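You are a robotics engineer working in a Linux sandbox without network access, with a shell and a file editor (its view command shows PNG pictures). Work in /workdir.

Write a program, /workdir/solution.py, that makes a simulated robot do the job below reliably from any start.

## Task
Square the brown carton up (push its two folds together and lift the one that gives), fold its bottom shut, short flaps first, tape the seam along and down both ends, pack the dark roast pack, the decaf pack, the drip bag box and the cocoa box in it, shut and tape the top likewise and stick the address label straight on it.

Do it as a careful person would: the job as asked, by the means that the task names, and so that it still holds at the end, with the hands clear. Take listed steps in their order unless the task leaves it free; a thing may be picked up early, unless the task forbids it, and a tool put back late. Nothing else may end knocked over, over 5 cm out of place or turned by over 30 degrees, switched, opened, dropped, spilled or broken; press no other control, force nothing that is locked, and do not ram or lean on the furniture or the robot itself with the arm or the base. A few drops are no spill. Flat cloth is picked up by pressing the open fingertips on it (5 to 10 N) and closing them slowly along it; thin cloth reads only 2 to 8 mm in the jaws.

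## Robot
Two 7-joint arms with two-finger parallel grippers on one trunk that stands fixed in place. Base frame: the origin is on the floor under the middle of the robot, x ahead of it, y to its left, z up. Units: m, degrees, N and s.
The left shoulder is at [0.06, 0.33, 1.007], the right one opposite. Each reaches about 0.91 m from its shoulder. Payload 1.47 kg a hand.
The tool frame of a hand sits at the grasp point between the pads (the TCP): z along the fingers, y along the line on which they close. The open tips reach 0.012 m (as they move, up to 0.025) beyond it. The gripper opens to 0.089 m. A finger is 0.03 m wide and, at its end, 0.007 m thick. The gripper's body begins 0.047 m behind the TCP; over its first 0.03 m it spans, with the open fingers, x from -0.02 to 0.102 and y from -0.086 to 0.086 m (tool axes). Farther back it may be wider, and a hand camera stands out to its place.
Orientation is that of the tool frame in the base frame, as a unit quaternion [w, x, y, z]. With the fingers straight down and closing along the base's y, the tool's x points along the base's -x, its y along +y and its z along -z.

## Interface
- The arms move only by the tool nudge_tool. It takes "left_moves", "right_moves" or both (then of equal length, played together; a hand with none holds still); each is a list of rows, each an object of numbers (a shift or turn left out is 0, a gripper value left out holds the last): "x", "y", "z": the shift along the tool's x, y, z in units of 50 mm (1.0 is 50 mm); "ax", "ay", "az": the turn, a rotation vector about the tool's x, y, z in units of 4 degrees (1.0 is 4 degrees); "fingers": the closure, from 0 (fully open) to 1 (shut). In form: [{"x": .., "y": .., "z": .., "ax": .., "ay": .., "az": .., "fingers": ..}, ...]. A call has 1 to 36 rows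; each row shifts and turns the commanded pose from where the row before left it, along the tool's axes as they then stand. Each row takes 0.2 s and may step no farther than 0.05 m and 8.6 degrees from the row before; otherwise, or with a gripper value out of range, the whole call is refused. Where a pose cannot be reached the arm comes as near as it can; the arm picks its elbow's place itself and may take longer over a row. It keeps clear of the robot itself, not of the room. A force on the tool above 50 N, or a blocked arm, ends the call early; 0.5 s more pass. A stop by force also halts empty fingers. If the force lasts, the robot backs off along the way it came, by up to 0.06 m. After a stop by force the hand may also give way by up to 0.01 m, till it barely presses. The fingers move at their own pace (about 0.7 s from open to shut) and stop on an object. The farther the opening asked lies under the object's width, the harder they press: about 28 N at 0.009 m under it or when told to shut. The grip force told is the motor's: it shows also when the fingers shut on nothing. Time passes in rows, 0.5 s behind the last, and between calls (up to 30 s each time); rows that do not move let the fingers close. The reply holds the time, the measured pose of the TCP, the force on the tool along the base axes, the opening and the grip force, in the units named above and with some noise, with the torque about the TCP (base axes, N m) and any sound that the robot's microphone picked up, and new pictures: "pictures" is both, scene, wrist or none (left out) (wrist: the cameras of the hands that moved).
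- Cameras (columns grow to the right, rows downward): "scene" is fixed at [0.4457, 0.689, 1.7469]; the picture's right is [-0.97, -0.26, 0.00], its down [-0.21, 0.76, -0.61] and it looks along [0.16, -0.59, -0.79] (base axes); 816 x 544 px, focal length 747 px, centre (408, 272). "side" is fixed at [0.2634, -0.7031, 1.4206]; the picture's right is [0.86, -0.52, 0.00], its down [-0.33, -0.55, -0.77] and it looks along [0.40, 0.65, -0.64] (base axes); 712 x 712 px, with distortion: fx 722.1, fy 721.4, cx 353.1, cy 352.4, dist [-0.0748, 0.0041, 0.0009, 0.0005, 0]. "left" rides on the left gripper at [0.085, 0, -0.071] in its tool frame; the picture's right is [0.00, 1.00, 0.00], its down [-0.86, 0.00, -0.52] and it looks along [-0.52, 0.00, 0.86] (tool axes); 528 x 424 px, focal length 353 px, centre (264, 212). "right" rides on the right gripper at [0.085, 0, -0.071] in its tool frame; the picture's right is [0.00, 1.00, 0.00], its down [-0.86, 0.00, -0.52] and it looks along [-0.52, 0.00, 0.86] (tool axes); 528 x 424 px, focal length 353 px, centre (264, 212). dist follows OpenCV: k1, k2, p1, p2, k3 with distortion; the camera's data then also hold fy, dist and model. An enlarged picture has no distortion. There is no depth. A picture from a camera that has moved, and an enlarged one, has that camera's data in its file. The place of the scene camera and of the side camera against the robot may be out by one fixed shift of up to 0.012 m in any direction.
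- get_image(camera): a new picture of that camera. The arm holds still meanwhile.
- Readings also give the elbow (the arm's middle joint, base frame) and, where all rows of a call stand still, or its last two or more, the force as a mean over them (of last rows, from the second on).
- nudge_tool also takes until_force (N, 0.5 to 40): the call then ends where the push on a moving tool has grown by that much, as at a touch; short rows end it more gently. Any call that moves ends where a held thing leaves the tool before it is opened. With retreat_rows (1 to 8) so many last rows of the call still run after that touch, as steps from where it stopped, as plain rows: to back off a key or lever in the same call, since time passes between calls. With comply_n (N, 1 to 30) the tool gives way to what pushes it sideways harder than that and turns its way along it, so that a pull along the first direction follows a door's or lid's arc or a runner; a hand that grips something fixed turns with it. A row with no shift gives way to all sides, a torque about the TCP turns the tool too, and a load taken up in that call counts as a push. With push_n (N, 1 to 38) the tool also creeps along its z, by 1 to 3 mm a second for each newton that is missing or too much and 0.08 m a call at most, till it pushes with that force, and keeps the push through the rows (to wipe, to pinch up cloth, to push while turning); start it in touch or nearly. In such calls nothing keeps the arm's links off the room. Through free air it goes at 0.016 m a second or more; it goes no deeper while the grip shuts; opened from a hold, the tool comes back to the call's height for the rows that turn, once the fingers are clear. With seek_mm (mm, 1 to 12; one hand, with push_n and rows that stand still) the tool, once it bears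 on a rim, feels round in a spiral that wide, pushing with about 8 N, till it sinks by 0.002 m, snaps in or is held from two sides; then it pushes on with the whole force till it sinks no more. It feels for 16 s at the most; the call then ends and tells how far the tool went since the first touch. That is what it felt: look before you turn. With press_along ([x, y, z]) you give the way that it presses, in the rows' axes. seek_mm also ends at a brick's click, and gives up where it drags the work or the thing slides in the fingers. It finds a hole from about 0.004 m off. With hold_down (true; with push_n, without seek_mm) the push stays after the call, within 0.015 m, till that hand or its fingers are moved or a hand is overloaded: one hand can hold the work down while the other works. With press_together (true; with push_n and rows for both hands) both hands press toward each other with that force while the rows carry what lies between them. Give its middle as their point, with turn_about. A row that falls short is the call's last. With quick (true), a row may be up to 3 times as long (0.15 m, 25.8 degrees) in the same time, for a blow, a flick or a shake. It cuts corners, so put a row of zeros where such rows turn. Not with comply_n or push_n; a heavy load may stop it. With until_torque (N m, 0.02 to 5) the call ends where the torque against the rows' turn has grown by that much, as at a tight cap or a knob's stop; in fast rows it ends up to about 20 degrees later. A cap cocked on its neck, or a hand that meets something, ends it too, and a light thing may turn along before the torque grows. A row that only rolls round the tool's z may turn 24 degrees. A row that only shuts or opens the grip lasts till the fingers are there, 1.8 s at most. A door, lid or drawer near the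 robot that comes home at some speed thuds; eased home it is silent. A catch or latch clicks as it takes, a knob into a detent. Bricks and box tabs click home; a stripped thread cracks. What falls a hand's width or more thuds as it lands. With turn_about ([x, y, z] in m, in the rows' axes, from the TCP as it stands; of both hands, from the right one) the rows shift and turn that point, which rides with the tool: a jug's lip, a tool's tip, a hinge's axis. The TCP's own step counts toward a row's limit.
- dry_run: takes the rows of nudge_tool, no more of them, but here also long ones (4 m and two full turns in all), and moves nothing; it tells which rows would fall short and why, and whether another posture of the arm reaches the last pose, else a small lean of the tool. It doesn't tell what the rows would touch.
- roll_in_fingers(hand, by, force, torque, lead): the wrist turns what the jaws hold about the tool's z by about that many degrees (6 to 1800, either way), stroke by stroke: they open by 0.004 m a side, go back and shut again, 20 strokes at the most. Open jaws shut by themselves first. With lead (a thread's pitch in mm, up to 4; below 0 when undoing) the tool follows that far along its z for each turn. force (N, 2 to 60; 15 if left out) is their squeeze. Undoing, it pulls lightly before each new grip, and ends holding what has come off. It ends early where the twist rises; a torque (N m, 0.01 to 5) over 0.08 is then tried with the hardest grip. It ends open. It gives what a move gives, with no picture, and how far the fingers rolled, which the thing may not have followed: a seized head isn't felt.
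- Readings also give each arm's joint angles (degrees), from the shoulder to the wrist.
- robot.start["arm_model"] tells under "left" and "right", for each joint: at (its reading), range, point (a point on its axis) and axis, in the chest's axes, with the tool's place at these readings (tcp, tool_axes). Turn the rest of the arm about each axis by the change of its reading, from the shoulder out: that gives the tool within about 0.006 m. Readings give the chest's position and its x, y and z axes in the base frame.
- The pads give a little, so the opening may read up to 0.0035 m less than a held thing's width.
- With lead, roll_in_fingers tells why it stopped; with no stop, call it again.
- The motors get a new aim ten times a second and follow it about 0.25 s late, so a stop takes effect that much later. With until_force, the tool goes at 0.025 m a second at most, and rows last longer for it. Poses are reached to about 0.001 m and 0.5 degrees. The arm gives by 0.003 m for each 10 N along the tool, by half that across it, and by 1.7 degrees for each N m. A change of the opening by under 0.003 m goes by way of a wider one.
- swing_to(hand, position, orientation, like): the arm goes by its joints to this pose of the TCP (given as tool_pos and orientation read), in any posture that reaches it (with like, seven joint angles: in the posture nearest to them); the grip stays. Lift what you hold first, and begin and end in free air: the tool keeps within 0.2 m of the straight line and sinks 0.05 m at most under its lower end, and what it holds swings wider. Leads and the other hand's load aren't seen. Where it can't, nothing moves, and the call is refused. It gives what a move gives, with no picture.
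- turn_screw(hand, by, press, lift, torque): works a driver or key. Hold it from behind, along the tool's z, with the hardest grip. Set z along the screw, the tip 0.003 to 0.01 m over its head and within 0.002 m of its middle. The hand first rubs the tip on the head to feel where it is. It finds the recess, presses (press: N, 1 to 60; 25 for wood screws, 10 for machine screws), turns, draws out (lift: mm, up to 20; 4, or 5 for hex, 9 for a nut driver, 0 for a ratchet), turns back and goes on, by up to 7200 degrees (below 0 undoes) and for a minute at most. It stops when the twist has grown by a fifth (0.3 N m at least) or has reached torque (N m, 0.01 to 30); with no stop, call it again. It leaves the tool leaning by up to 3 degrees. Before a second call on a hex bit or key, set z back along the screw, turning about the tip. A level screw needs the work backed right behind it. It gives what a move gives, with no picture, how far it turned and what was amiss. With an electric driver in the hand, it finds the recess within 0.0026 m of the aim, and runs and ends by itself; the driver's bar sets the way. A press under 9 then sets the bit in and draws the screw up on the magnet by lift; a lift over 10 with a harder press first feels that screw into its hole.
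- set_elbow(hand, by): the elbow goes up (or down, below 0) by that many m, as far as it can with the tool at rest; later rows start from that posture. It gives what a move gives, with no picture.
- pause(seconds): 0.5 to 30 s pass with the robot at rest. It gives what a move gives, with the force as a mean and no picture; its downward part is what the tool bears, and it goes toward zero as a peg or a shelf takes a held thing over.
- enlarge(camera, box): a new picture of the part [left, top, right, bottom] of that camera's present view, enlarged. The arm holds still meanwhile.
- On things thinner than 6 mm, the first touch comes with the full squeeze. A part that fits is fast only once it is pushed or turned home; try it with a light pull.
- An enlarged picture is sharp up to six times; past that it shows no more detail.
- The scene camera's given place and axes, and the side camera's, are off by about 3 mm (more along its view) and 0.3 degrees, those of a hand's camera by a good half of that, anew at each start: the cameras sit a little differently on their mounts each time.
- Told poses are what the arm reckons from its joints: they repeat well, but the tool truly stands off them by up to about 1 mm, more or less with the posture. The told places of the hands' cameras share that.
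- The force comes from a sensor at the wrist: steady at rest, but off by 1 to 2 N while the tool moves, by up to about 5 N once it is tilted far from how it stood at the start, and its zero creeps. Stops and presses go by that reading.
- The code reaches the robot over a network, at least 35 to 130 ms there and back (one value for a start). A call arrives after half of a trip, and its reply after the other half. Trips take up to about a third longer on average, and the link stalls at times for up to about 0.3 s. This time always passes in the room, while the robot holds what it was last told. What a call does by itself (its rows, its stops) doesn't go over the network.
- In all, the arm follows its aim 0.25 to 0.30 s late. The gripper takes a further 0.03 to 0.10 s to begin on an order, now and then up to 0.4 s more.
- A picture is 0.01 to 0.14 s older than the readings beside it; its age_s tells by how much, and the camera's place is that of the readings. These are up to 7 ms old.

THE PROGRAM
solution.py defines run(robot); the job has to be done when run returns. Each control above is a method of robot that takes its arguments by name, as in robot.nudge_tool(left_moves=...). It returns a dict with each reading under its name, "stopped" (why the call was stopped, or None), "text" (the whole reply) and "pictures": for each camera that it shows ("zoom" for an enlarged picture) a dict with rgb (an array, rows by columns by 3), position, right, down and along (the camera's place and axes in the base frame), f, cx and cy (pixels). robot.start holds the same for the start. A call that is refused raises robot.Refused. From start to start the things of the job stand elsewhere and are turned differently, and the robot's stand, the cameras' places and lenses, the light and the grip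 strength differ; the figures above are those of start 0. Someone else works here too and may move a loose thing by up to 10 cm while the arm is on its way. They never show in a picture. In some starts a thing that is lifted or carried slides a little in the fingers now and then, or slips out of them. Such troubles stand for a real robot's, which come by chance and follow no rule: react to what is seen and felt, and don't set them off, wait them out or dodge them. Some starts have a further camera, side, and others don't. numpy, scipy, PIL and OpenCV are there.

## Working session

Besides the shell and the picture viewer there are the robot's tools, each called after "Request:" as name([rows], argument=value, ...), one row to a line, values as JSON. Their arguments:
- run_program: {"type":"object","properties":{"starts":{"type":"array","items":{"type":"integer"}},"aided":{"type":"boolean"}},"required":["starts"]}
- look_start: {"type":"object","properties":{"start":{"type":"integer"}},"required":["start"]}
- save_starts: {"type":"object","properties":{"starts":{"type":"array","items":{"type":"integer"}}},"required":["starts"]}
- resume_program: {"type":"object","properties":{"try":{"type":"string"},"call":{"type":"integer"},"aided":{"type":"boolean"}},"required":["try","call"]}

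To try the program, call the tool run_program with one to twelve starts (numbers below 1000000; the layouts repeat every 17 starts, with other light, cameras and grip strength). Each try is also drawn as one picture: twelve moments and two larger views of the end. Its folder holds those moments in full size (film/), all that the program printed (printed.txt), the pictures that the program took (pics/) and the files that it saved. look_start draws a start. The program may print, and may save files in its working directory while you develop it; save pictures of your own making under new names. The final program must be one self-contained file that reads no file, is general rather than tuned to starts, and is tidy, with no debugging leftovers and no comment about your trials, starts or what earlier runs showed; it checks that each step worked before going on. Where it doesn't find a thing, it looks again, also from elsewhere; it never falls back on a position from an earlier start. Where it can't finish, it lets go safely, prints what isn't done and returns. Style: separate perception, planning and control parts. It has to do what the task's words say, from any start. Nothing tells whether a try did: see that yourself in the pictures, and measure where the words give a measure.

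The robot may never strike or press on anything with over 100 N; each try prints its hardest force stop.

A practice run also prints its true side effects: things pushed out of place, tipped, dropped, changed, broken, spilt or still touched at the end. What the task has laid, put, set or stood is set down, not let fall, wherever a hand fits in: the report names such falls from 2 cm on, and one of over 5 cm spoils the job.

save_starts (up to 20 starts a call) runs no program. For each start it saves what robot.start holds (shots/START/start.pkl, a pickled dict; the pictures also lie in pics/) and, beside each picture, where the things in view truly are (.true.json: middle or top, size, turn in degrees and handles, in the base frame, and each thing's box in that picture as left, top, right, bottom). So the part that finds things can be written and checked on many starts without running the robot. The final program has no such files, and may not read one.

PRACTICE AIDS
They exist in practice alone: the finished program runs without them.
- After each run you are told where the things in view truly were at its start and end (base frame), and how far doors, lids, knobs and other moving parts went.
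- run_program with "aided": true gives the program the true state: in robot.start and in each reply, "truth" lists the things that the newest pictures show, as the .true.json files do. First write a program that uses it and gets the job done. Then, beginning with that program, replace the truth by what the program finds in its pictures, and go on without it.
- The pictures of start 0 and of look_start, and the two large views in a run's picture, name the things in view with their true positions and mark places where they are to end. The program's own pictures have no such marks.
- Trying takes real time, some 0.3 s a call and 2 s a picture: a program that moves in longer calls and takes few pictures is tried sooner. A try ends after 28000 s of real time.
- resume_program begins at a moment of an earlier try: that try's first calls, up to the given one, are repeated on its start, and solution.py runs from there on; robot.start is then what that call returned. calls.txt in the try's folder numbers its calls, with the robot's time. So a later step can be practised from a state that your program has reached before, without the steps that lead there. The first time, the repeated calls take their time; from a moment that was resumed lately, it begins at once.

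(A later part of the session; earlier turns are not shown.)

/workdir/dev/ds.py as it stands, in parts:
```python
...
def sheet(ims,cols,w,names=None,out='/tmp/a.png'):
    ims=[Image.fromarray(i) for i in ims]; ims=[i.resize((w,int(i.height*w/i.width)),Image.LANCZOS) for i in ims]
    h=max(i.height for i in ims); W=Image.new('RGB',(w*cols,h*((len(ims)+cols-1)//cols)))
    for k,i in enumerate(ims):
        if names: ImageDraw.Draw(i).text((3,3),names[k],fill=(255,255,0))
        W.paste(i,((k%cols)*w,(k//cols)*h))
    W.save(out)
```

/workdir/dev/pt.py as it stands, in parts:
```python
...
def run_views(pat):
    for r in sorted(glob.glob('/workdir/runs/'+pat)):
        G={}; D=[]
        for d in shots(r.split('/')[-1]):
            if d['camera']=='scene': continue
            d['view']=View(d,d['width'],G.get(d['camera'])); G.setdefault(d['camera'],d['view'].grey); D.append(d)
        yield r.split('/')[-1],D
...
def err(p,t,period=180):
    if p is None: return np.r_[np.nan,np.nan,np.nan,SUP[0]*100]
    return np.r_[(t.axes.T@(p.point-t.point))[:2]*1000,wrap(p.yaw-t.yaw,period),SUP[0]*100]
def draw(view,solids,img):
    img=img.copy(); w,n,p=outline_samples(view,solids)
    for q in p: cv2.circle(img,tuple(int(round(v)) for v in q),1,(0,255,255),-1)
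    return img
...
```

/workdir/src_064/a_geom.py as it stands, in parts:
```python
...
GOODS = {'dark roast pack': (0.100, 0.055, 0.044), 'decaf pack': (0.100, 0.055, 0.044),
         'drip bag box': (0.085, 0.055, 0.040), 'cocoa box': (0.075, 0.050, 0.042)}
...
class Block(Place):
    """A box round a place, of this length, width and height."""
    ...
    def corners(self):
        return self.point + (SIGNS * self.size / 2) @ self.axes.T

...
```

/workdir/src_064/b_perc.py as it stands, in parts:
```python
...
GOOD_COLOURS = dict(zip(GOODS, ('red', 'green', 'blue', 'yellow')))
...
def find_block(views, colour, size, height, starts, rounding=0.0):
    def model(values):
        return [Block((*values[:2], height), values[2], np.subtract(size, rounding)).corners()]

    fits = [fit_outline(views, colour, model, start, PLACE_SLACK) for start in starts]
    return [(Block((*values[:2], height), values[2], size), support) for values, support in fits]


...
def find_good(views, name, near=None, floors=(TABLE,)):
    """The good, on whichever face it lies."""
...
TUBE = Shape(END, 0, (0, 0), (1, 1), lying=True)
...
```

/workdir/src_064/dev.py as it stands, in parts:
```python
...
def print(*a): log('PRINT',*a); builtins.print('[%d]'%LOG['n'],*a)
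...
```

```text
truly, at the end (base frame, m): brown carton middle [0.677, 0.037, 0.797], turned -41.0 degrees; dark roast pack middle [0.571, -0.002, 0.769], turned 139.0 degrees; brown carton inside top [0.613, -0.035, 0.748], turned -41.0 degrees; decaf pack middle [0.659, -0.076, 0.769], turned 139.0 degrees; drip bag box middle [0.577, -0.006, 0.811], turned 138.0 degrees; cocoa box middle [0.649, -0.068, 0.812], turned 139.0 degrees; address label middle [0.643, -0.003, 0.855], turned -131.0 degrees; brown carton back top flap middle [0.586, -0.076, 0.853], turned to 90.0 degrees (shut 90.0, open 0.0); brown carton back wall middle [0.554, -0.112, 0.797], turned to 92.0 degrees (shut 90.0, open 0.0); brown carton right top flap middle [0.662, -0.081, 0.849], turned to 89.8 degrees (shut 90.0, open 0.0); brown carton left top flap middle [0.569, 0.006, 0.849], turned to 89.8 degrees (shut 90.0, open 0.0); brown carton left wall middle [0.531, 0.036, 0.797], turned to 88.0 degrees (shut 90.0, open 0.0); label feeder middle [0.706, 0.335, 0.777], turned -90.0 degrees; brown carton right wall middle [0.699, -0.112, 0.797], turned to 88.0 degrees (shut 90.0, open 0.0); brown carton front top flap middle [0.645, 0.001, 0.853], turned to 90.1 degrees (shut 90.0, open 0.0); brown carton back bottom flap middle [0.586, -0.076, 0.742], turned to 90.0 degrees (shut 90.0, open 0.0)
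truly, parts that move: brown carton left bottom flap turns from 90 (shut) to 0 (open) degrees: 0 at the start, -0.1 to 96.2 on the way, 89.8 at the end; brown carton front bottom flap turns from 90 (shut) to 0 (open) degrees: 0 at the start, 0 to 90.2 on the way, 90 at the end; brown carton left wall turns from 90 (shut) to 0 (open) degrees: 2 at the start, 2 to 135 on the way, 88 at the end; brown carton left top flap turns from 90 (shut) to 0 (open) degrees: 0 at the start, 0 to 95.7 on the way, 89.8 at the end; brown carton front top flap turns from 90 (shut) to 0 (open) degrees: 0 at the start, -0.6 to 90.2 on the way, 90.1 at the end; brown carton back wall turns from 90 (shut) to 0 (open) degrees: 178 at the start, 45 to 178 on the way, 92 at the end; brown carton back bottom flap turns from 90 (shut) to 0 (open) degrees: 0 at the start, 0 to 90.3 on the way, 90 at the end; brown carton back top flap turns from 90 (shut) to 0 (open) degrees: 0 at the start, -0.7 to 90.3 on the way, 90 at the end
[94]    not done: folding its bottom shut
[455] The carton is packed, taped and labelled.
[455] t883 wall 1432

start 61: the program ran to its end; ended at 801 s after 428 calls; force stops 0; side effects: none; picture: runs/064_start61/film.png
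truly, at the start (base frame, m): brown carton middle [0.669, 0.025, 0.742], turned -88.0 degrees; dark roast pack middle [0.588, 0.24, 0.762], turned 144.0 degrees; brown carton inside top [0.619, 0.023, 0.838], turned -88.0 degrees; decaf pack middle [0.592, -0.316, 0.762], turned -1.0 degrees; drip bag box middle [0.713, 0.191, 0.76], turned -174.0 degrees; cocoa box middle [0.711, -0.321, 0.761], turned -16.0 degrees; address label middle [0.804, 0.328, 0.815], turned -75.0 degrees; brown carton back bottom flap middle [0.573, -0.169, 0.752], turned to 0.0 degrees (shut 90.0, open 0.0); brown carton right bottom flap middle [0.578, -0.184, 0.745], turned to -0.0 degrees (shut 90.0, open 0.0); brown carton front bottom flap middle [0.565, 0.021, 0.742], turned to 0.0 degrees (shut 90.0, open 0.0); brown carton left bottom flap middle [0.568, 0.036, 0.749], turned to 0.0 degrees (shut 90.0, open 0.0)
truly, at the end (base frame, m): brown carton middle [0.675, 0.034, 0.797], turned -42.0 degrees; dark roast pack middle [0.569, -0.003, 0.769], turned 138.0 degrees; brown carton inside top [0.61, -0.037, 0.748], turned -42.0 degrees; decaf pack middle [0.656, -0.079, 0.769], turned 138.0 degrees; drip bag box middle [0.575, -0.007, 0.811], turned 138.0 degrees; cocoa box middle [0.713, -0.35, 0.761], turned -15.0 degrees; address label middle [0.804, 0.328, 0.815], turned -75.0 degrees; brown carton back top flap middle [0.549, -0.114, 0.901], turned to -0.8 degrees (shut 90.0, open 0.0); brown carton left top flap middle [0.53, 0.036, 0.897], turned to 0.0 degrees (shut 90.0, open 0.0); brown carton back wall middle [0.55, -0.113, 0.797], turned to 91.9 degrees (shut 90.0, open 0.0); brown carton right top flap middle [0.695, -0.115, 0.897], turned to 0.1 degrees (shut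 90.0, open 0.0); brown carton front top flap middle [0.674, 0.033, 0.901], turned to 1.4 degrees (shut 90.0, open 0.0); brown carton left wall middle [0.53, 0.036, 0.797], turned to 88.1 degrees (shut 90.0, open 0.0); brown carton right wall middle [0.695, -0.115, 0.797], turned to 88.1 degrees (shut 90.0, open 0.0); brown carton back bottom flap middle [0.582, -0.078, 0.742], turned to 90.0 degrees (shut 90.0, open 0.0)
truly, parts that move: brown carton back bottom flap turns from 90 (shut) to 0 (open) degrees: 0 at the start, -1.5 to 90.3 on the way, 90 at the end; brown carton right bottom flap turns from 90 (shut) to 0 (open) degrees: -0 at the start, -0 to 96.6 on the way, 89.8 at the end; brown carton front bottom flap turns from 90 (shut) to 0 (open) degrees: 0 at the start, 0 to 90.2 on the way, 90 at the end; brown carton left bottom flap turns from 90 (shut) to 0 (open) degrees: 0 at the start, 0 to 96.8 on the way, 89.8 at the end; brown carton left wall turns from 90 (shut) to 0 (open) degrees: 2 at the start, 2 to 135 on the way, 88.1 at the end; brown carton left top flap turns from 90 (shut) to 0 (open) degrees: 0 at the start, 0 to 0 on the way, 0 at the end; brown carton front top flap turns from 90 (shut) to 0 (open) degrees: 0 at the start, 0 to 6.1 on the way, 1.4 at the end; brown carton back top flap turns from 90 (shut) to 0 (open) degrees: 0 at the start, -0.8 to 3.2 on the way, -0.8 at the end
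[309] While packing the cocoa box: the right hand has met nothing.
[326]    not done: packing the cocoa box
[348] While packing the cocoa box: the right hand has met nothing.
[364]    not done: packing the cocoa box
[374] While packing the cocoa box: it has slipped out of the fingers.
[385]    not done: packing the cocoa box
[407] While packing the cocoa box: the right hand has met nothing.
[424]    not done: packing the cocoa box
[424] Gave up packing the cocoa box: it has not worked in 4 tries.
[424] Not done: packing the cocoa box; folding its top shut; taping its top; sticking the label on.
[428] t801 wall 1186

start 62: the program ran to its end; ended at 865 s after 458 calls; force stops 0; side effects: none; picture: runs/064_start62/film.png
truly, at the start (base frame, m): brown carton middle [0.669, -0.001, 0.742], turned -90.0 degrees; dark roast pack middle [0.701, 0.166, 0.762], turned -173.0 degrees; brown carton inside top [0.619, -0.002, 0.838], turned -90.0 degrees; decaf pack middle [0.595, -0.346, 0.762], turned 3.0 degrees; drip bag box middle [0.559, 0.186, 0.76], turned 24.0 degrees; cocoa box middle [0.75, -0.384, 0.761], turned 13.0 degrees; address label middle [0.685, 0.292, 0.815], turned -70.0 degrees; brown carton back bottom flap middle [0.566, -0.192, 0.752], turned to 0.0 degrees (shut 90.0, open 0.0); brown carton right bottom flap middle [0.57, -0.207, 0.745], turned to -0.0 degrees (shut 90.0, open 0.0); brown carton front bottom flap middle [0.565, -0.002, 0.742], turned to 0.0 degrees (shut 90.0, open 0.0); brown carton left bottom flap middle [0.569, 0.013, 0.749], turned to 0.0 degrees (shut 90.0, open 0.0)
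truly, at the end (base frame, m): brown carton middle [0.671, 0.033, 0.797], turned -41.0 degrees; dark roast pack middle [0.567, -0.005, 0.769], turned 140.0 degrees; brown carton inside top [0.608, -0.04, 0.748], turned -41.0 degrees; decaf pack middle [0.656, -0.079, 0.769], turned 140.0 degrees; drip bag box middle [0.575, -0.01, 0.811], turned -41.0 degrees; cocoa box middle [0.647, -0.072, 0.812], turned 140.0 degrees; address label middle [0.637, -0.005, 0.855], turned -131.0 degrees; brown carton back top flap middle [0.58, -0.08, 0.853], turned to 89.9 degrees (shut 90.0, open 0.0); brown carton back wall middle [0.549, -0.117, 0.797], turned to 91.5 degrees (shut 90.0, open 0.0); brown carton right top flap middle [0.658, -0.084, 0.849], turned to 89.8 degrees (shut 90.0, open 0.0); brown carton left top flap middle [0.562, 0.0, 0.849], turned to 89.8 degrees (shut 90.0, open 0.0); brown carton left wall middle [0.525, 0.031, 0.797], turned to 88.5 degrees (shut 90.0, open 0.0); label feeder middle [0.711, 0.301, 0.777], turned -70.0 degrees; brown carton right wall middle [0.695, -0.115, 0.797], turned to 88.5 degrees (shut 90.0, open 0.0); brown carton front top flap middle [0.64, -0.004, 0.853], turned to 90.0 degrees (shut 90.0, open 0.0); brown carton back bottom flap middle [0.58, -0.08, 0.742], turned to 90.0 degrees (shut 90.0, open 0.0)
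truly, parts that move: brown carton back bottom flap turns from 90 (shut) to 0 (open) degrees: 0 at the start, -0.3 to 90.3 on the way, 90 at the end; brown carton right bottom flap turns from 90 (shut) to 0 (open) degrees: -0 at the start, -0 to 96.8 on the way, 89.8 at the end; brown carton front bottom flap turns from 90 (shut) to 0 (open) degrees: 0 at the start, 0 to 90.2 on the way, 90 at the end; brown carton left bottom flap turns from 90 (shut) to 0 (open) degrees: 0 at the start, 0 to 97.1 on the way, 89.8 at the end; brown carton left wall turns from 90 (shut) to 0 (open) degrees: 2 at the start, 2 to 134 on the way, 88.5 at the end; brown carton left top flap turns from 90 (shut) to 0 (open) degrees: 0 at the start, 0 to 95.4 on the way, 89.8 at the end; brown carton front top flap turns from 90 (shut) to 0 (open) degrees: 0 at the start, 0 to 90.3 on the way, 90 at the end; brown carton back wall turns from 90 (shut) to 0 (open) degrees: 178 at the start, 46 to 178 on the way, 91.5 at the end
[458] The carton is packed, taped and labelled.
[458] t865 wall 1385

start 63: the program ran to its end; ended at 547 s after 296 calls; force stops 0; side effects: none; picture: runs/064_start63/film.png
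truly, at the start (base frame, m): brown carton middle [0.64, -0.013, 0.742], turned -83.0 degrees; dark roast pack middle [0.645, 0.269, 0.762], turned -136.0 degrees; brown carton inside top [0.591, -0.019, 0.838], turned -83.0 degrees; decaf pack middle [0.637, -0.363, 0.762], turned 1.0 degrees; drip bag box middle [0.891, 0.17, 0.76], turned 95.0 degrees; cocoa box middle [0.747, -0.352, 0.761], turned 110.0 degrees; address label middle [0.772, 0.304, 0.815], turned -86.0 degrees
truly, at the end (base frame, m): brown carton middle [0.673, 0.038, 0.797], turned -42.0 degrees; dark roast pack middle [0.571, 0.002, 0.769], turned -42.0 degrees; brown carton inside top [0.608, -0.034, 0.748], turned -42.0 degrees; decaf pack middle [0.656, -0.074, 0.769], turned 139.0 degrees; drip bag box middle [0.891, 0.17, 0.76], turned 95.0 degrees; cocoa box middle [0.747, -0.352, 0.761], turned 110.0 degrees; address label middle [0.772, 0.304, 0.815], turned -86.0 degrees; brown carton front top flap middle [0.672, 0.037, 0.901], turned to 1.0 degrees (shut 90.0, open 0.0); label feeder middle [0.8, 0.306, 0.777], turned -86.0 degrees; brown carton back top flap middle [0.547, -0.11, 0.901], turned to -0.5 degrees (shut 90.0, open 0.0); brown carton left top flap middle [0.527, 0.039, 0.897], turned to 0.0 degrees (shut 90.0, open 0.0); brown carton right top flap middle [0.693, -0.111, 0.897], turned to 0.1 degrees (shut 90.0, open 0.0); brown carton back wall middle [0.548, -0.11, 0.797], turned to 92.0 degrees (shut 90.0, open 0.0); brown carton front bottom flap middle [0.641, 0.002, 0.742], turned to 90.0 degrees (shut 90.0, open 0.0); brown carton left wall middle [0.527, 0.039, 0.797], turned to 88.0 degrees (shut 90.0, open 0.0); brown carton right wall middle [0.693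, -0.111, 0.797], turned to 88.0 degrees (shut 90.0, open 0.0)
truly, parts that move: brown carton back bottom flap turns from 90 (shut) to 0 (open) degrees: 0 at the start, -1.5 to 90.3 on the way, 90 at the end; brown carton back wall turns from 90 (shut) to 0 (open) degrees: 178 at the start, 45 to 178 on the way, 92 at the end; brown carton back top flap turns from 90 (shut) to 0 (open) degrees: 0 at the start, -0.6 to 9.6 on the way, -0.5 at the end; brown carton right bottom flap turns from 90 (shut) to 0 (open) degrees: -0 at the start, -0 to 98.2 on the way, 89.8 at the end; brown carton right wall turns from 90 (shut) to 0 (open) degrees: 2 at the start, 2 to 97.6 on the way, 88 at the end; brown carton right top flap turns from 90 (shut) to 0 (open) degrees: -0 at the start, -0 to 0.1 on the way, 0.1 at the end; brown carton front bottom flap turns from 90 (shut) to 0 (open) degrees: 0 at the start, 0 to 90.2 on the way, 90 at the end; brown carton left wall turns from 90 (shut) to 0 (open) degrees: 2 at the start, 2 to 135 on the way, 88 at the end
[82]    not done: folding its bottom shut
[104] While taping its bottom: it has slipped out of the fingers.
[118]    not done: taping its bottom
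[224] While packing the dark roast pack: it has slipped out of the fingers.
[234]    not done: packing the dark roast pack
[290] While packing the drip bag box: a pose is out of reach.
[293] Gave up packing the drip bag box: a pose is out of reach.
[293] Not done: packing the drip bag box; packing the cocoa box; folding its top shut; taping its top; sticking the label on.
[296] The hands stay where they are: a pose is out of reach.
[296] t547 wall 842

start 65: the program ran to its end; ended at 878 s after 447 calls; force stops 0; side effects: none; picture: runs/064_start65/film.png
truly, at the start (base frame, m): dark roast pack middle [0.584, 0.134, 0.762], turned -53.0 degrees; brown carton inside top [0.634, -0.06, 0.838], turned -99.0 degrees; decaf pack middle [0.597, -0.432, 0.762], turned 10.0 degrees; drip bag box middle [0.727, 0.116, 0.76], turned 1.0 degrees; cocoa box middle [0.752, -0.43, 0.761], turned 143.0 degrees; address label middle [0.736, 0.27, 0.815], turned -118.0 degrees; brown carton back bottom flap middle [0.55, -0.239, 0.752], turned to 0.0 degrees (shut 90.0, open 0.0); brown carton right bottom flap middle [0.552, -0.254, 0.745], turned to -0.0 degrees (shut 90.0, open 0.0); brown carton back wall middle [0.653, -0.255, 0.752], turned to 178.0 degrees (shut 90.0, open 0.0); brown carton front bottom flap middle [0.58, -0.051, 0.742], turned to 0.0 degrees (shut 90.0, open 0.0); brown carton right wall middle [0.651, -0.27, 0.745], turned to 2.0 degrees (shut 90.0, open 0.0); brown carton left bottom flap middle [0.586, -0.037, 0.749], turned to 0.0 degrees (shut 90.0, open 0.0); brown carton left wall middle [0.685, -0.052, 0.749], turned to 2.0 degrees (shut 90.0, open 0.0)
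truly, at the end (base frame, m): brown carton middle [0.679, 0.028, 0.797], turned -42.0 degrees; dark roast pack middle [0.574, -0.007, 0.769], turned -41.0 degrees; brown carton inside top [0.615, -0.044, 0.748], turned -42.0 degrees; decaf pack middle [0.662, -0.084, 0.769], turned 139.0 degrees; drip bag box middle [0.58, -0.012, 0.811], turned -42.0 degrees; cocoa box middle [0.651, -0.074, 0.812], turned -41.0 degrees; address label middle [0.643, -0.01, 0.855], turned -132.0 degrees; brown carton back top flap middle [0.585, -0.083, 0.853], turned to 90.0 degrees (shut 90.0, open 0.0); brown carton back wall middle [0.553, -0.119, 0.797], turned to 91.2 degrees (shut 90.0, open 0.0); brown carton right top flap middle [0.663, -0.088, 0.849], turned to 89.8 degrees (shut 90.0, open 0.0); brown carton left top flap middle [0.569, -0.002, 0.849], turned to 89.8 degrees (shut 90.0, open 0.0); brown carton left wall middle [0.533, 0.029, 0.797], turned to 88.8 degrees (shut 90.0, open 0.0); brown carton right wall middle [0.699, -0.12, 0.797], turned to 88.8 degrees (shut 90.0, open 0.0); brown carton front top flap middle [0.647, -0.008, 0.853], turned to 90.0 degrees (shut 90.0, open 0.0); brown carton back bottom flap middle [0.585, -0.083, 0.742], turned to 90.0 degrees (shut 90.0, open 0.0); label feeder middle [0.761, 0.256, 0.777], turned -118.0 degrees
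truly, parts that move: brown carton back bottom flap turns from 90 (shut) to 0 (open) degrees: 0 at the start, 0 to 90.3 on the way, 90 at the end; brown carton right bottom flap turns from 90 (shut) to 0 (open) degrees: -0 at the start, -0 to 97 on the way, 89.8 at the end; brown carton back wall turns from 90 (shut) to 0 (open) degrees: 178 at the start, 45.6 to 178 on the way, 91.2 at the end; brown carton front bottom flap turns from 90 (shut) to 0 (open) degrees: 0 at the start, 0 to 90.2 on the way, 90 at the end; brown carton right wall turns from 90 (shut) to 0 (open) degrees: 2 at the start, 2 to 134.4 on the way, 88.8 at the end; brown carton left bottom flap turns from 90 (shut) to 0 (open) degrees: 0 at the start, -0.2 to 97.1 on the way, 89.8 at the end; brown carton left wall turns from 90 (shut) to 0 (open) degrees: 2 at the start, 2 to 134.4 on the way, 88.8 at the end; brown carton left top flap turns from 90 (shut) to 0 (open) degrees: 0 at the start, 0 to 96.2 on the way, 89.8 at the end
[447] The carton is packed, taped and labelled.
[447] t878 wall 1405

start 66: the program ran to its end; ended at 811 s after 430 calls; force stops 0; side effects: none; picture: runs/064_start66/film.png
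truly, at the start (base frame, m): brown carton middle [0.647, 0.043, 0.742], turned -91.0 degrees; dark roast pack middle [0.567, 0.209, 0.762], turned -4.0 degrees; brown carton inside top [0.597, 0.043, 0.838], turned -91.0 degrees; decaf pack middle [0.584, -0.319, 0.762], turned 175.0 degrees; drip bag box middle [0.604, 0.36, 0.76], turned 147.0 degrees; cocoa box middle [0.762, -0.336, 0.761], turned -10.0 degrees; address label middle [0.786, 0.304, 0.815], turned -75.0 degrees; brown carton back bottom flap middle [0.541, -0.146, 0.752], turned to 0.0 degrees (shut 90.0, open 0.0); brown carton left bottom flap middle [0.547, 0.059, 0.749], turned to 0.0 degrees (shut 90.0, open 0.0); brown carton back wall middle [0.645, -0.147, 0.752], turned to 178.0 degrees (shut 90.0, open 0.0); brown carton front bottom flap middle [0.543, 0.044, 0.742], turned to 0.0 degrees (shut 90.0, open 0.0); brown carton left wall middle [0.647, 0.058, 0.749], turned to 2.0 degrees (shut 90.0, open 0.0); brown carton back top flap middle [0.749, -0.148, 0.752], turned to 0.0 degrees (shut 90.0, open 0.0)
truly, at the end (base frame, m): brown carton middle [0.673, 0.038, 0.797], turned -42.0 degrees; dark roast pack middle [0.568, -0.001, 0.769], turned -42.0 degrees; brown carton inside top [0.608, -0.034, 0.748], turned -42.0 degrees; decaf pack middle [0.651, -0.076, 0.769], turned -41.0 degrees; drip bag box middle [0.574, -0.006, 0.811], turned 138.0 degrees; cocoa box middle [0.757, -0.307, 0.761], turned -11.0 degrees; address label middle [0.786, 0.304, 0.815], turned -75.0 degrees; brown carton back top flap middle [0.546, -0.11, 0.901], turned to -0.4 degrees (shut 90.0, open 0.0); brown carton left top flap middle [0.526, 0.039, 0.897], turned to 0.0 degrees (shut 90.0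, open 0.0); brown carton back wall middle [0.547, -0.109, 0.797], turned to 91.4 degrees (shut 90.0, open 0.0); brown carton right top flap middle [0.693, -0.111, 0.897], turned to 0.1 degrees (shut 90.0, open 0.0); brown carton front top flap middle [0.672, 0.037, 0.901], turned to 1.3 degrees (shut 90.0, open 0.0); brown carton left wall middle [0.526, 0.039, 0.797], turned to 88.6 degrees (shut 90.0, open 0.0); brown carton right wall middle [0.693, -0.111, 0.797], turned to 88.6 degrees (shut 90.0, open 0.0); brown carton back bottom flap middle [0.579, -0.074, 0.742], turned to 90.0 degrees (shut 90.0, open 0.0)
truly, parts that move: brown carton back bottom flap turns from 90 (shut) to 0 (open) degrees: 0 at the start, 0 to 90.3 on the way, 90 at the end; brown carton left bottom flap turns from 90 (shut) to 0 (open) degrees: 0 at the start, -0.5 to 96.5 on the way, 89.8 at the end; brown carton back wall turns from 90 (shut) to 0 (open) degrees: 178 at the start, 45.1 to 178 on the way, 91.4 at the end; brown carton front bottom flap turns from 90 (shut) to 0 (open) degrees: 0 at the start, 0 to 90.2 on the way, 90 at the end; brown carton left wall turns from 90 (shut) to 0 (open) degrees: 2 at the start, 2 to 134.9 on the way, 88.6 at the end; brown carton back top flap turns from 90 (shut) to 0 (open) degrees: 0 at the start, -0.4 to 3 on the way, -0.4 at the end; brown carton right bottom flap turns from 90 (shut) to 0 (open) degrees: -0 at the start, -0 to 96.8 on the way, 89.8 at the end; brown carton right wall turns from 90 (shut) to 0 (open) degrees: 2 at the start, 2 to 97 on the way, 88.6 at the end
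[14] While squaring the carton up: the right hand has met nothing.
[18]    not done: squaring the carton up
[290] While packing the cocoa box: the right hand has met nothing.
[307]    not done: packing the cocoa box
[329] While packing the cocoa box: the right hand has met nothing.
[347]    not done: packing the cocoa box
[369] While packing the cocoa box: the right hand has met nothing.
[386]    not done: packing the cocoa box
[408] While packing the cocoa box: the right hand has met nothing.
[426]    not done: packing the cocoa box
[426] Gave up packing the cocoa box: it has not worked in 4 tries.
[426] Not done: packing the cocoa box; folding its top shut; taping its top; sticking the label on.
[430] t811 wall 1198

start 67: the program ran to its end; ended at 666 s after 356 calls; force stops 0; side effects: none; picture: runs/064_start67/film.png
truly, at the start (base frame, m): brown carton middle [0.678, -0.035, 0.742], turned -94.0 degrees; dark roast pack middle [0.615, 0.31, 0.762], turned -143.0 degrees; brown carton inside top [0.629, -0.032, 0.838], turned -94.0 degrees; decaf pack middle [0.641, -0.402, 0.762], turned -14.0 degrees; drip bag box middle [0.726, 0.149, 0.76], turned 110.0 degrees; cocoa box middle [0.858, -0.316, 0.761], turned -26.0 degrees; address label middle [0.729, 0.314, 0.815], turned -97.0 degrees; brown carton back bottom flap middle [0.562, -0.217, 0.752], turned to 0.0 degrees (shut 90.0, open 0.0); brown carton right bottom flap middle [0.564, -0.233, 0.745], turned to -0.0 degrees (shut 90.0, open 0.0); brown carton back wall middle [0.665, -0.225, 0.752], turned to 178.0 degrees (shut 90.0, open 0.0); brown carton right wall middle [0.664, -0.24, 0.745], turned to 2.0 degrees (shut 90.0, open 0.0); brown carton front bottom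 flap middle [0.575, -0.028, 0.742], turned to 0.0 degrees (shut 90.0, open 0.0); brown carton left bottom flap middle [0.58, -0.013, 0.749], turned to 0.0 degrees (shut 90.0, open 0.0); brown carton left wall middle [0.679, -0.02, 0.749], turned to 2.0 degrees (shut 90.0, open 0.0); brown carton back top flap middle [0.769, -0.232, 0.752], turned to 0.0 degrees (shut 90.0, open 0.0); brown carton right top flap middle [0.764, -0.247, 0.745], turned to -0.0 degrees (shut 90.0, open 0.0)
truly, at the end (base frame, m): brown carton middle [0.628, 0.002, 0.891], turned 147.0 degrees; dark roast pack middle [0.615, 0.31, 0.762], turned -143.0 degrees; brown carton inside top [0.576, -0.079, 0.941], turned 147.0 degrees; decaf pack middle [0.615, -0.416, 0.762], turned -14.0 degrees; drip bag box middle [0.748, 0.136, 0.76], turned 110.0 degrees; cocoa box middle [0.858, -0.316, 0.761], turned -26.0 degrees; address label middle [0.729, 0.314, 0.815], turned -97.0 degrees; brown carton back bottom flap middle [0.539, -0.126, 0.978], turned to 50.7 degrees (shut 90.0, open 0.0); brown carton back wall middle [0.519, -0.157, 0.891], turned to 92.0 degrees (shut 90.0, open 0.0); brown carton left bottom flap middle [0.628, -0.11, 0.947], turned to 86.0 degrees (shut 90.0, open 0.0); brown carton right bottom flap middle [0.519, -0.044, 0.944], turned to 89.0 degrees (shut 90.0, open 0.0); brown carton left wall middle [0.668, -0.138, 0.891], turned to 88.0 degrees (shut 90.0, open 0.0); brown carton back top flap middle [0.519, -0.157, 0.788], turned to 0.6 degrees (shut 90.0, open 0.0); brown carton right wall middle [0.479, -0.017, 0.891], turned to 88.0 degrees (shut 90.0, open 0.0); brown carton front bottom flap middle [0.628, 0.002, 0.995], turned to 0.1 degrees (shut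 90.0, open 0.0); brown carton left top flap middle [0.668, -0.138, 0.792], turned to 0.0 degrees (shut 90.0, open 0.0)
truly, parts that move: brown carton back bottom flap turns from 90 (shut) to 0 (open) degrees: 0 at the start, 0 to 90.3 on the way, 50.7 at the end; brown carton right bottom flap turns from 90 (shut) to 0 (open) degrees: -0 at the start, -0 to 97.9 on the way, 89 at the end; brown carton back wall turns from 90 (shut) to 0 (open) degrees: 178 at the start, 46.7 to 178 on the way, 92 at the end; brown carton right wall turns from 90 (shut) to 0 (open) degrees: 2 at the start, 2 to 133.3 on the way, 88 at the end; brown carton front bottom flap turns from 90 (shut) to 0 (open) degrees: 0 at the start, -0.2 to 12.3 on the way, 0.1 at the end; brown carton left bottom flap turns from 90 (shut) to 0 (open) degrees: 0 at the start, 0 to 97 on the way, 86 at the end; brown carton left wall turns from 90 (shut) to 0 (open) degrees: 2 at the start, 2 to 133.3 on the way, 88 at the end; brown carton back top flap turns from 90 (shut) to 0 (open) degrees: 0 at the start, -0.5 to 9.8 on the way, 0.6 at the end
[133] While taping its bottom: the tape does not stick.
[159]    not done: taping its bottom
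[198] While taping its bottom: the tape does not stick.
[223]    not done: taping its bottom
[262] While taping its bottom: the tape does not stick.
[287]    not done: taping its bottom
[326] While taping its bottom: the tape does not stick.
[352]    not done: taping its bottom
[352] Gave up taping its bottom: it has not worked in 4 tries.
[352] Not done: taping its bottom; turning it over; packing the dark roast pack; packing the decaf pack; packing the drip bag box; packing the cocoa box; folding its top shut; taping its top; sticking the label on.
[356] t666 wall 1154
```

```bash
cd /workdir
f=runs/064_start52/log.txt; awk '/^27[0-9] /,/^284 /' $f | cut -c1-200 | grep -v '^       C' | head -30; echo; awk '/^8 /,/^15 /' runs/064_start51/log.txt | grep -v '^       C' | cut -c1-160; echo;  awk '/^20 /,/^27 /' runs/064_start57/log.txt | grep -v '^       C' | cut -c1-160
```

```text
270 t541.2/862 r[762 -303 1012] F[-0.6 0.7 -1.0] w50 q[0 41 4 55 -3 73 4] 
      MOVED cocoa box [759 -304 781] -> [762 -303 1000] yaw -1 tilt 12 since 269
271 t545.5/868 r[630 -53 1012] F[-0.3 0.0 -1.0] w50 q[9 38 29 60 -17 86 -105] 
      MOVED cocoa box [762 -303 1000] -> [632 -55 1001] yaw 139 tilt 1 since 270
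272 t546.8/870  
273 t546.8/871 pic right packing the cocoa box
274 t552.8/880 r[647 -65 903] F[-0.4 0.4 -1.0] w50 q[6 40 28 74 -19 69 -104] 
      MOVED cocoa box [632 -55 1000] -> [649 -67 892] yaw 138 tilt 0 since 273
275 t554.3/882 r[646 -65 887] F[0.1 0.3 -0.8] w50 q[6 41 27 76 -19 67 -104] 
      MOVED cocoa box [649 -67 892] -> [648 -67 875] yaw 138 tilt 0 since 274
276 t555.2/884 r[647 -65 883] F[-0.1 0.3 -1.0] w50 q[6 41 27 76 -19 67 -104] 
      MOVED cocoa box [648 -67 875] -> [649 -67 871] yaw 138 tilt 0 since 275
277 t556.1/885 r[647 -65 880] F[-0.1 0.6 -0.6] w50 q[6 42 27 76 -19 66 -104] 
      MOVED cocoa box [649 -67 871] -> [649 -67 869] yaw 138 tilt 0 since 276
278 t557.1/886 r[647 -65 877] F[-0.1 0.4 -0.9] w50 q[6 42 27 77 -20 66 -104] 
      MOVED cocoa box [649 -67 869] -> [648 -67 865] yaw 138 tilt 0 since 277
279 t558.0/888 r[647 -65 874] F[-0.1 0.3 -1.0] w50 q[6 42 27 77 -20 66 -104] 
      MOVED cocoa box [648 -67 865] -> [649 -67 862] yaw 138 tilt 0 since 278
280 t558.9/889 r[647 -65 872] F[-0.2 0.6 -0.7] w50 q[6 42 27 77 -20 65 -104] 
      MOVED cocoa box [649 -67 862] -> [649 -67 860] yaw 138 tilt 0 since 279
281 t559.8/891 r[647 -65 869] F[-0.1 0.4 -1.0] w50 q[6 42 27 77 -20 65 -103] 
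      MOVED cocoa box [649 -67 860] -> [649 -67 857] yaw 138 tilt 0 since 280
282 t560.8/892 r[647 -66 865] F[0.1 0.5 -1.0] w50 q[6 42 27 78 -20 64 -103] 
      MOVED cocoa box [649 -67 857] -> [649 -68 853] yaw 138 tilt 0 since 281
PRINT While packing the cocoa box: the right hand has met nothing.
283 t560.8/894 pic scene packing the cocoa box
284 t561.9/895 l[419 190 1107] F[1.0 -0.2 0.6] w89 q[22 -51 -10 156 44 34 -66] 

8 t13.8/20 r[600 -402 840] F[0.0 0.2 0.1] w0 q[-5 23 -2 109 1 48 -1] 
      MOVED decaf pack [603 -402 762] -> [593 -411 762] yaw -12 tilt 0 since 7
9 t14.9/22  
      MOVED decaf pack [593 -411 762] -> [540 -459 762] yaw -8 tilt 0 since 8
10 t16.7/24 r[600 -401 810] F[0.5 -0.1 0.0] w0 q[-6 26 -2 110 2 44 -1] 
11 t17.5/25 r[600 -401 807] F[-0.1 -0.2 0.0] w0 q[-6 26 -2 110 2 44 -1] 
12 t18.3/25 r[600 -401 804] F[-0.1 -0.1 0.0] w0 q[-6 26 -2 110 2 43 -1] 
13 t19.2/27 r[600 -401 801] F[0.2 -0.2 -0.3] w0 q[-6 27 -2 110 2 43 -1] 
14 t20.0/28 r[599 -401 797] F[0.1 -0.3 0.1] w0 q[-6 27 -2 111 2 42 -1] 
PRINT While squaring the carton up: the right hand has met nothing.
15 t20.0/30 pic scene squaring the carton up

20 t30.5/43 l[713 112 834] F[0.0 0.6 -0.5] w0 q[14 54 9 59 -8 68 4] 
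21 t31.6/44  
22 t33.5/47 l[713 111 806] F[0.2 0.9 0.3] w0 q[13 56 9 60 -8 65 4] 
      MOVED drip bag box [715 112 760] -> [801 88 760] yaw -3 tilt 0 since 21
23 t34.4/48 l[713 110 804] F[0.1 0.1 0.0] w0 q[14 56 9 60 -8 65 4] 
24 t35.2/49 l[713 110 800] F[0.0 0.5 -0.7] w0 q[14 56 9 60 -8 64 4] 
25 t36.1/50 l[713 110 797] F[0.3 0.5 -0.4] w0 q[14 56 9 60 -8 64 4] 
26 t37.0/51 l[713 110 795] F[0.4 0.1 -0.1] w0 q[14 57 9 60 -8 64 4] 
PRINT While squaring the carton up: the left hand has met nothing.
27 t37.0/53 pic scene squaring the carton up
```

```bash
cd /workdir && cat dev/pt.py dev/ds.py; for s in 52 61 66; do grep -n "pic right packing the decaf" runs/064_start$s/log.txt | tail -2; done
```

```text
import sys,time; sys.path.insert(0,'/workdir/dev')
from ds import *
for f in ('a_geom','b_perc','c_plan'): exec(open(f'/workdir/src/{f}.py').read())
np.set_printoptions(precision=1,suppress=True,linewidth=200)
_bf=best_fit; SUP=[0]
def best_fit(fits,least):
    SUP[0]=max([f[1] for f in fits],default=0); return _bf(fits,least)
def run_views(pat):
    for r in sorted(glob.glob('/workdir/runs/'+pat)):
        G={}; D=[]
        for d in shots(r.split('/')[-1]):
            if d['camera']=='scene': continue
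            d['view']=View(d,d['width'],G.get(d['camera'])); G.setdefault(d['camera'],d['view'].grey); D.append(d)
        yield r.split('/')[-1],D
def tgun(T): g=Place(T['red tape gun']['centre'],T['red tape gun']['yaw']); return Place(g.at(0.0355,0.0085),g.yaw)
def err(p,t,period=180):
    if p is None: return np.r_[np.nan,np.nan,np.nan,SUP[0]*100]
    return np.r_[(t.axes.T@(p.point-t.point))[:2]*1000,wrap(p.yaw-t.yaw,period),SUP[0]*100]
def draw(view,solids,img):
    img=img.copy(); w,n,p=outline_samples(view,solids)
    for q in p: cv2.circle(img,tuple(int(round(v)) for v in q),1,(0,255,255),-1)
    return img
def report(E):
    for k,v in E.items():
        a=np.array([e for _,e in v]); ok=~np.isnan(a[:,0])
        print('%-22s n=%d fail=%d mean'%(k,len(a),(~ok).sum()),a[ok].mean(0),'sd',a[ok].std(0),'max',np.abs(a[ok][:,:-1]).max(0),'minsup %.0f'%a[ok][:,-1].min(),[(n,int(e[-1])) for n,e in v if np.isnan(e[0])][:5])
import pickle,glob,cv2,numpy as np
from PIL import Image,ImageDraw
def load(f):
    d=pickle.load(open(f,'rb')); d['rgb']=cv2.imdecode(d['rgb'],1); d['file']=f; return d
def shots(pat,tag=None):
    for f in sorted(glob.glob('/workdir/runs/%s/d_*.pkl'%pat)):
        d=pickle.load(open(f,'rb'))
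        if tag is None or (d['tag'] or '').startswith(tag):
            d['rgb']=cv2.imdecode(d['rgb'],1); d['file']=f; d['name']=f.split('/')[-2]+'/'+f.split('/')[-1][2:-4]; yield d
def sheet(ims,cols,w,names=None,out='/tmp/a.png'):
    ims=[Image.fromarray(i) for i in ims]; ims=[i.resize((w,int(i.height*w/i.width)),Image.LANCZOS) for i in ims]
    h=max(i.height for i in ims); W=Image.new('RGB',(w*cols,h*((len(ims)+cols-1)//cols)))
    for k,i in enumerate(ims):
        if names: ImageDraw.Draw(i).text((3,3),names[k],fill=(255,255,0))
        W.paste(i,((k%cols)*w,(k//cols)*h))
    W.save(out)
415:221 t452.9/732 pic right packing the decaf pack
430:230 t473.6/764 pic right packing the decaf pack
429:229 t454.2/717 pic right packing the decaf pack
444:238 t473.2/743 pic right packing the decaf pack
415:218 t434.4/683 pic right packing the decaf pack
429:227 t455.8/715 pic right packing the decaf pack
```

```bash
cd /workdir && cat > dev/t_in.py <<'EOF'
from pt import *
ims=[];names=[]
for r,D in run_views(sys.argv[1]):
    for d in D:
        tag=d['tag'] or ''
        if not tag.startswith('packing'): continue
        n=tag[12:]; t=d['T'].get(n)
        if t is None or d['width']<0.062 or d['pose'][0][2]<0.98 or np.hypot(t['centre'][0]-.61,t['centre'][1]+.05)>0.09: continue
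        g=Block(t['centre'],t['yaw'],GOODS[n]); col=GOOD_COLOURS[n]; rounding=(0.0035,0.0025,0.001) if 'pack' in n else 0.001
        (b,s),=find_block([d['view']],col,g.size,g.point[2],[(*g.point[:2],g.yaw)],rounding)
        f=find_good([d['view']],n,g,(g.top-g.size[2],0.748))
        print(d['name'],n[:5],'near sup %.2f'%s,err(b,g)[:3],'->',None if f is None else (f.size*1000,'%.0f'%(f.top*1000)),'%.2f'%SUP[0])
        if s<0.8: ims.append(draw(d['view'],[b.corners()],d['rgb'])); names.append(d['name'])
if ims: sheet(ims[:6],3,400,names)
EOF
cd dev && python3 t_in.py '064_start*' | awk '{print}' | cut -c1-130
```

```text
064_start51/223_left dark  near sup 0.96 [-0.9  1.9 -0.1] -> (array([100.,  55.,  44.]), '791') 0.96
064_start51/249_right decaf near sup 0.79 [-8.5  1.6 -0.9] -> (array([ 55.,  44., 100.]), '848') 0.87
064_start51/286_left drip  near sup 0.76 [0.5 1.  0.3] -> (array([85., 55., 40.]), '831') 0.76
064_start51/321_right cocoa near sup 1.00 [-1.   1.6 -0.4] -> (array([75., 50., 42.]), '833') 1.00
064_start52/204_left dark  near sup 0.91 [-1.5  0.8  0.6] -> (array([100.,  55.,  44.]), '791') 0.91
064_start52/230_right decaf near sup 0.78 [-8.2 -0.2  0.3] -> (array([ 55.,  44., 100.]), '848') 0.86
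064_start52/256_left drip  near sup 0.78 [ 1.4 -0.4  0.4] -> (array([85., 55., 40.]), '831') 0.78
064_start55/212_left dark  near sup 0.97 [-0.2  3.1 -0.5] -> (array([100.,  55.,  44.]), '791') 0.97
064_start55/238_right decaf near sup 0.81 [ 2.7 -1.2 -0.4] -> (array([100.,  55.,  44.]), '791') 0.81
064_start55/313_left drip  near sup 0.76 [ 0.2 -1.5 -0.1] -> (array([85., 55., 40.]), '831') 0.76
064_start55/348_right cocoa near sup 1.00 [ 3.3 -0.2 -0.2] -> (array([75., 50., 42.]), '833') 1.00
064_start57/254_left dark  near sup 0.98 [-0.2 -2.   0.7] -> (array([100.,  55.,  44.]), '791') 0.98
064_start57/280_right decaf near sup 0.88 [ 1.3 -0.3 -0.3] -> (array([100.,  55.,  44.]), '791') 0.88
064_start57/316_left drip  near sup 0.76 [-0.4 -2.3  0.1] -> (array([85., 55., 40.]), '831') 0.76
064_start57/352_right cocoa near sup 1.00 [0.6 0.1 0.4] -> (array([75., 50., 42.]), '833') 1.00
064_start60/228_left dark  near sup 1.00 [-2.3 -0.5  0.1] -> (array([100.,  55.,  44.]), '791') 1.00
064_start60/254_right decaf near sup 0.79 [-9.6  1.   0.2] -> (array([ 55.,  44., 100.]), '848') 0.84
064_start60/280_left drip  near sup 0.77 [-1.4 -1.  -0.3] -> (array([85., 55., 40.]), '831') 0.77
064_start60/304_right cocoa near sup 1.00 [-3.5  1.3  0. ] -> (array([75., 50., 42.]), '833') 1.00
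064_start61/212_left dark  near sup 0.98 [-0.5  1.1 -0.2] -> (array([100.,  55.,  44.]), '791') 0.98
064_start61/238_right decaf near sup 0.78 [-7.7 -1.5 -0.1] -> (array([ 55.,  44., 100.]), '847') 0.84
064_start61/274_left drip  near sup 0.82 [ 0.3 -0.1 -0.5] -> (array([85., 55., 40.]), '831') 0.82
064_start62/209_left dark  near sup 0.98 [-0.3  0.6  0.2] -> (array([100.,  55.,  44.]), '791') 0.98
064_start62/235_right decaf near sup 0.85 [1.7 0.4 0.3] -> (array([100.,  55.,  44.]), '791') 0.85
064_start62/272_left drip  near sup 0.78 [-1.4  1.6 -0.2] -> (array([85., 55., 40.]), '831') 0.78
064_start62/307_right cocoa near sup 1.00 [1.3 1.5 0.4] -> (array([75., 50., 42.]), '833') 1.00
064_start63/256_left dark  near sup 0.97 [ 1.2 -0.2  0.4] -> (array([100.,  55.,  44.]), '791') 0.97
064_start63/282_right decaf near sup 0.81 [-6.6 -0.1 -0.6] -> (array([100.,  55.,  44.]), '791') 0.81
064_start65/221_left dark  near sup 0.99 [ 2.5 -0.2  0.1] -> (array([100.,  55.,  44.]), '791') 0.99
064_start65/247_right decaf near sup 0.81 [-3.6 -0.6 -0.3] -> (array([100.,  55.,  44.]), '791') 0.81
064_start65/272_left drip  near sup 0.75 [ 1.7 -0.4  0.2] -> (array([85., 55., 40.]), '831') 0.75
064_start65/298_right cocoa near sup 1.00 [-2.3  0.3  2. ] -> (array([75., 50., 42.]), '833') 1.00
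064_start66/201_left dark  near sup 0.99 [ 1.  -2.4  0.3] -> (array([100.,  55.,  44.]), '791') 0.99
064_start66/227_right decaf near sup 0.77 [ 8.5  2.1 -0.1] -> (array([100.,  55.,  44.]), '792') 0.78
064_start66/254_left drip  near sup 0.75 [-0.7  1.4  0.4] -> (array([85., 55., 40.]), '831') 0.75
```

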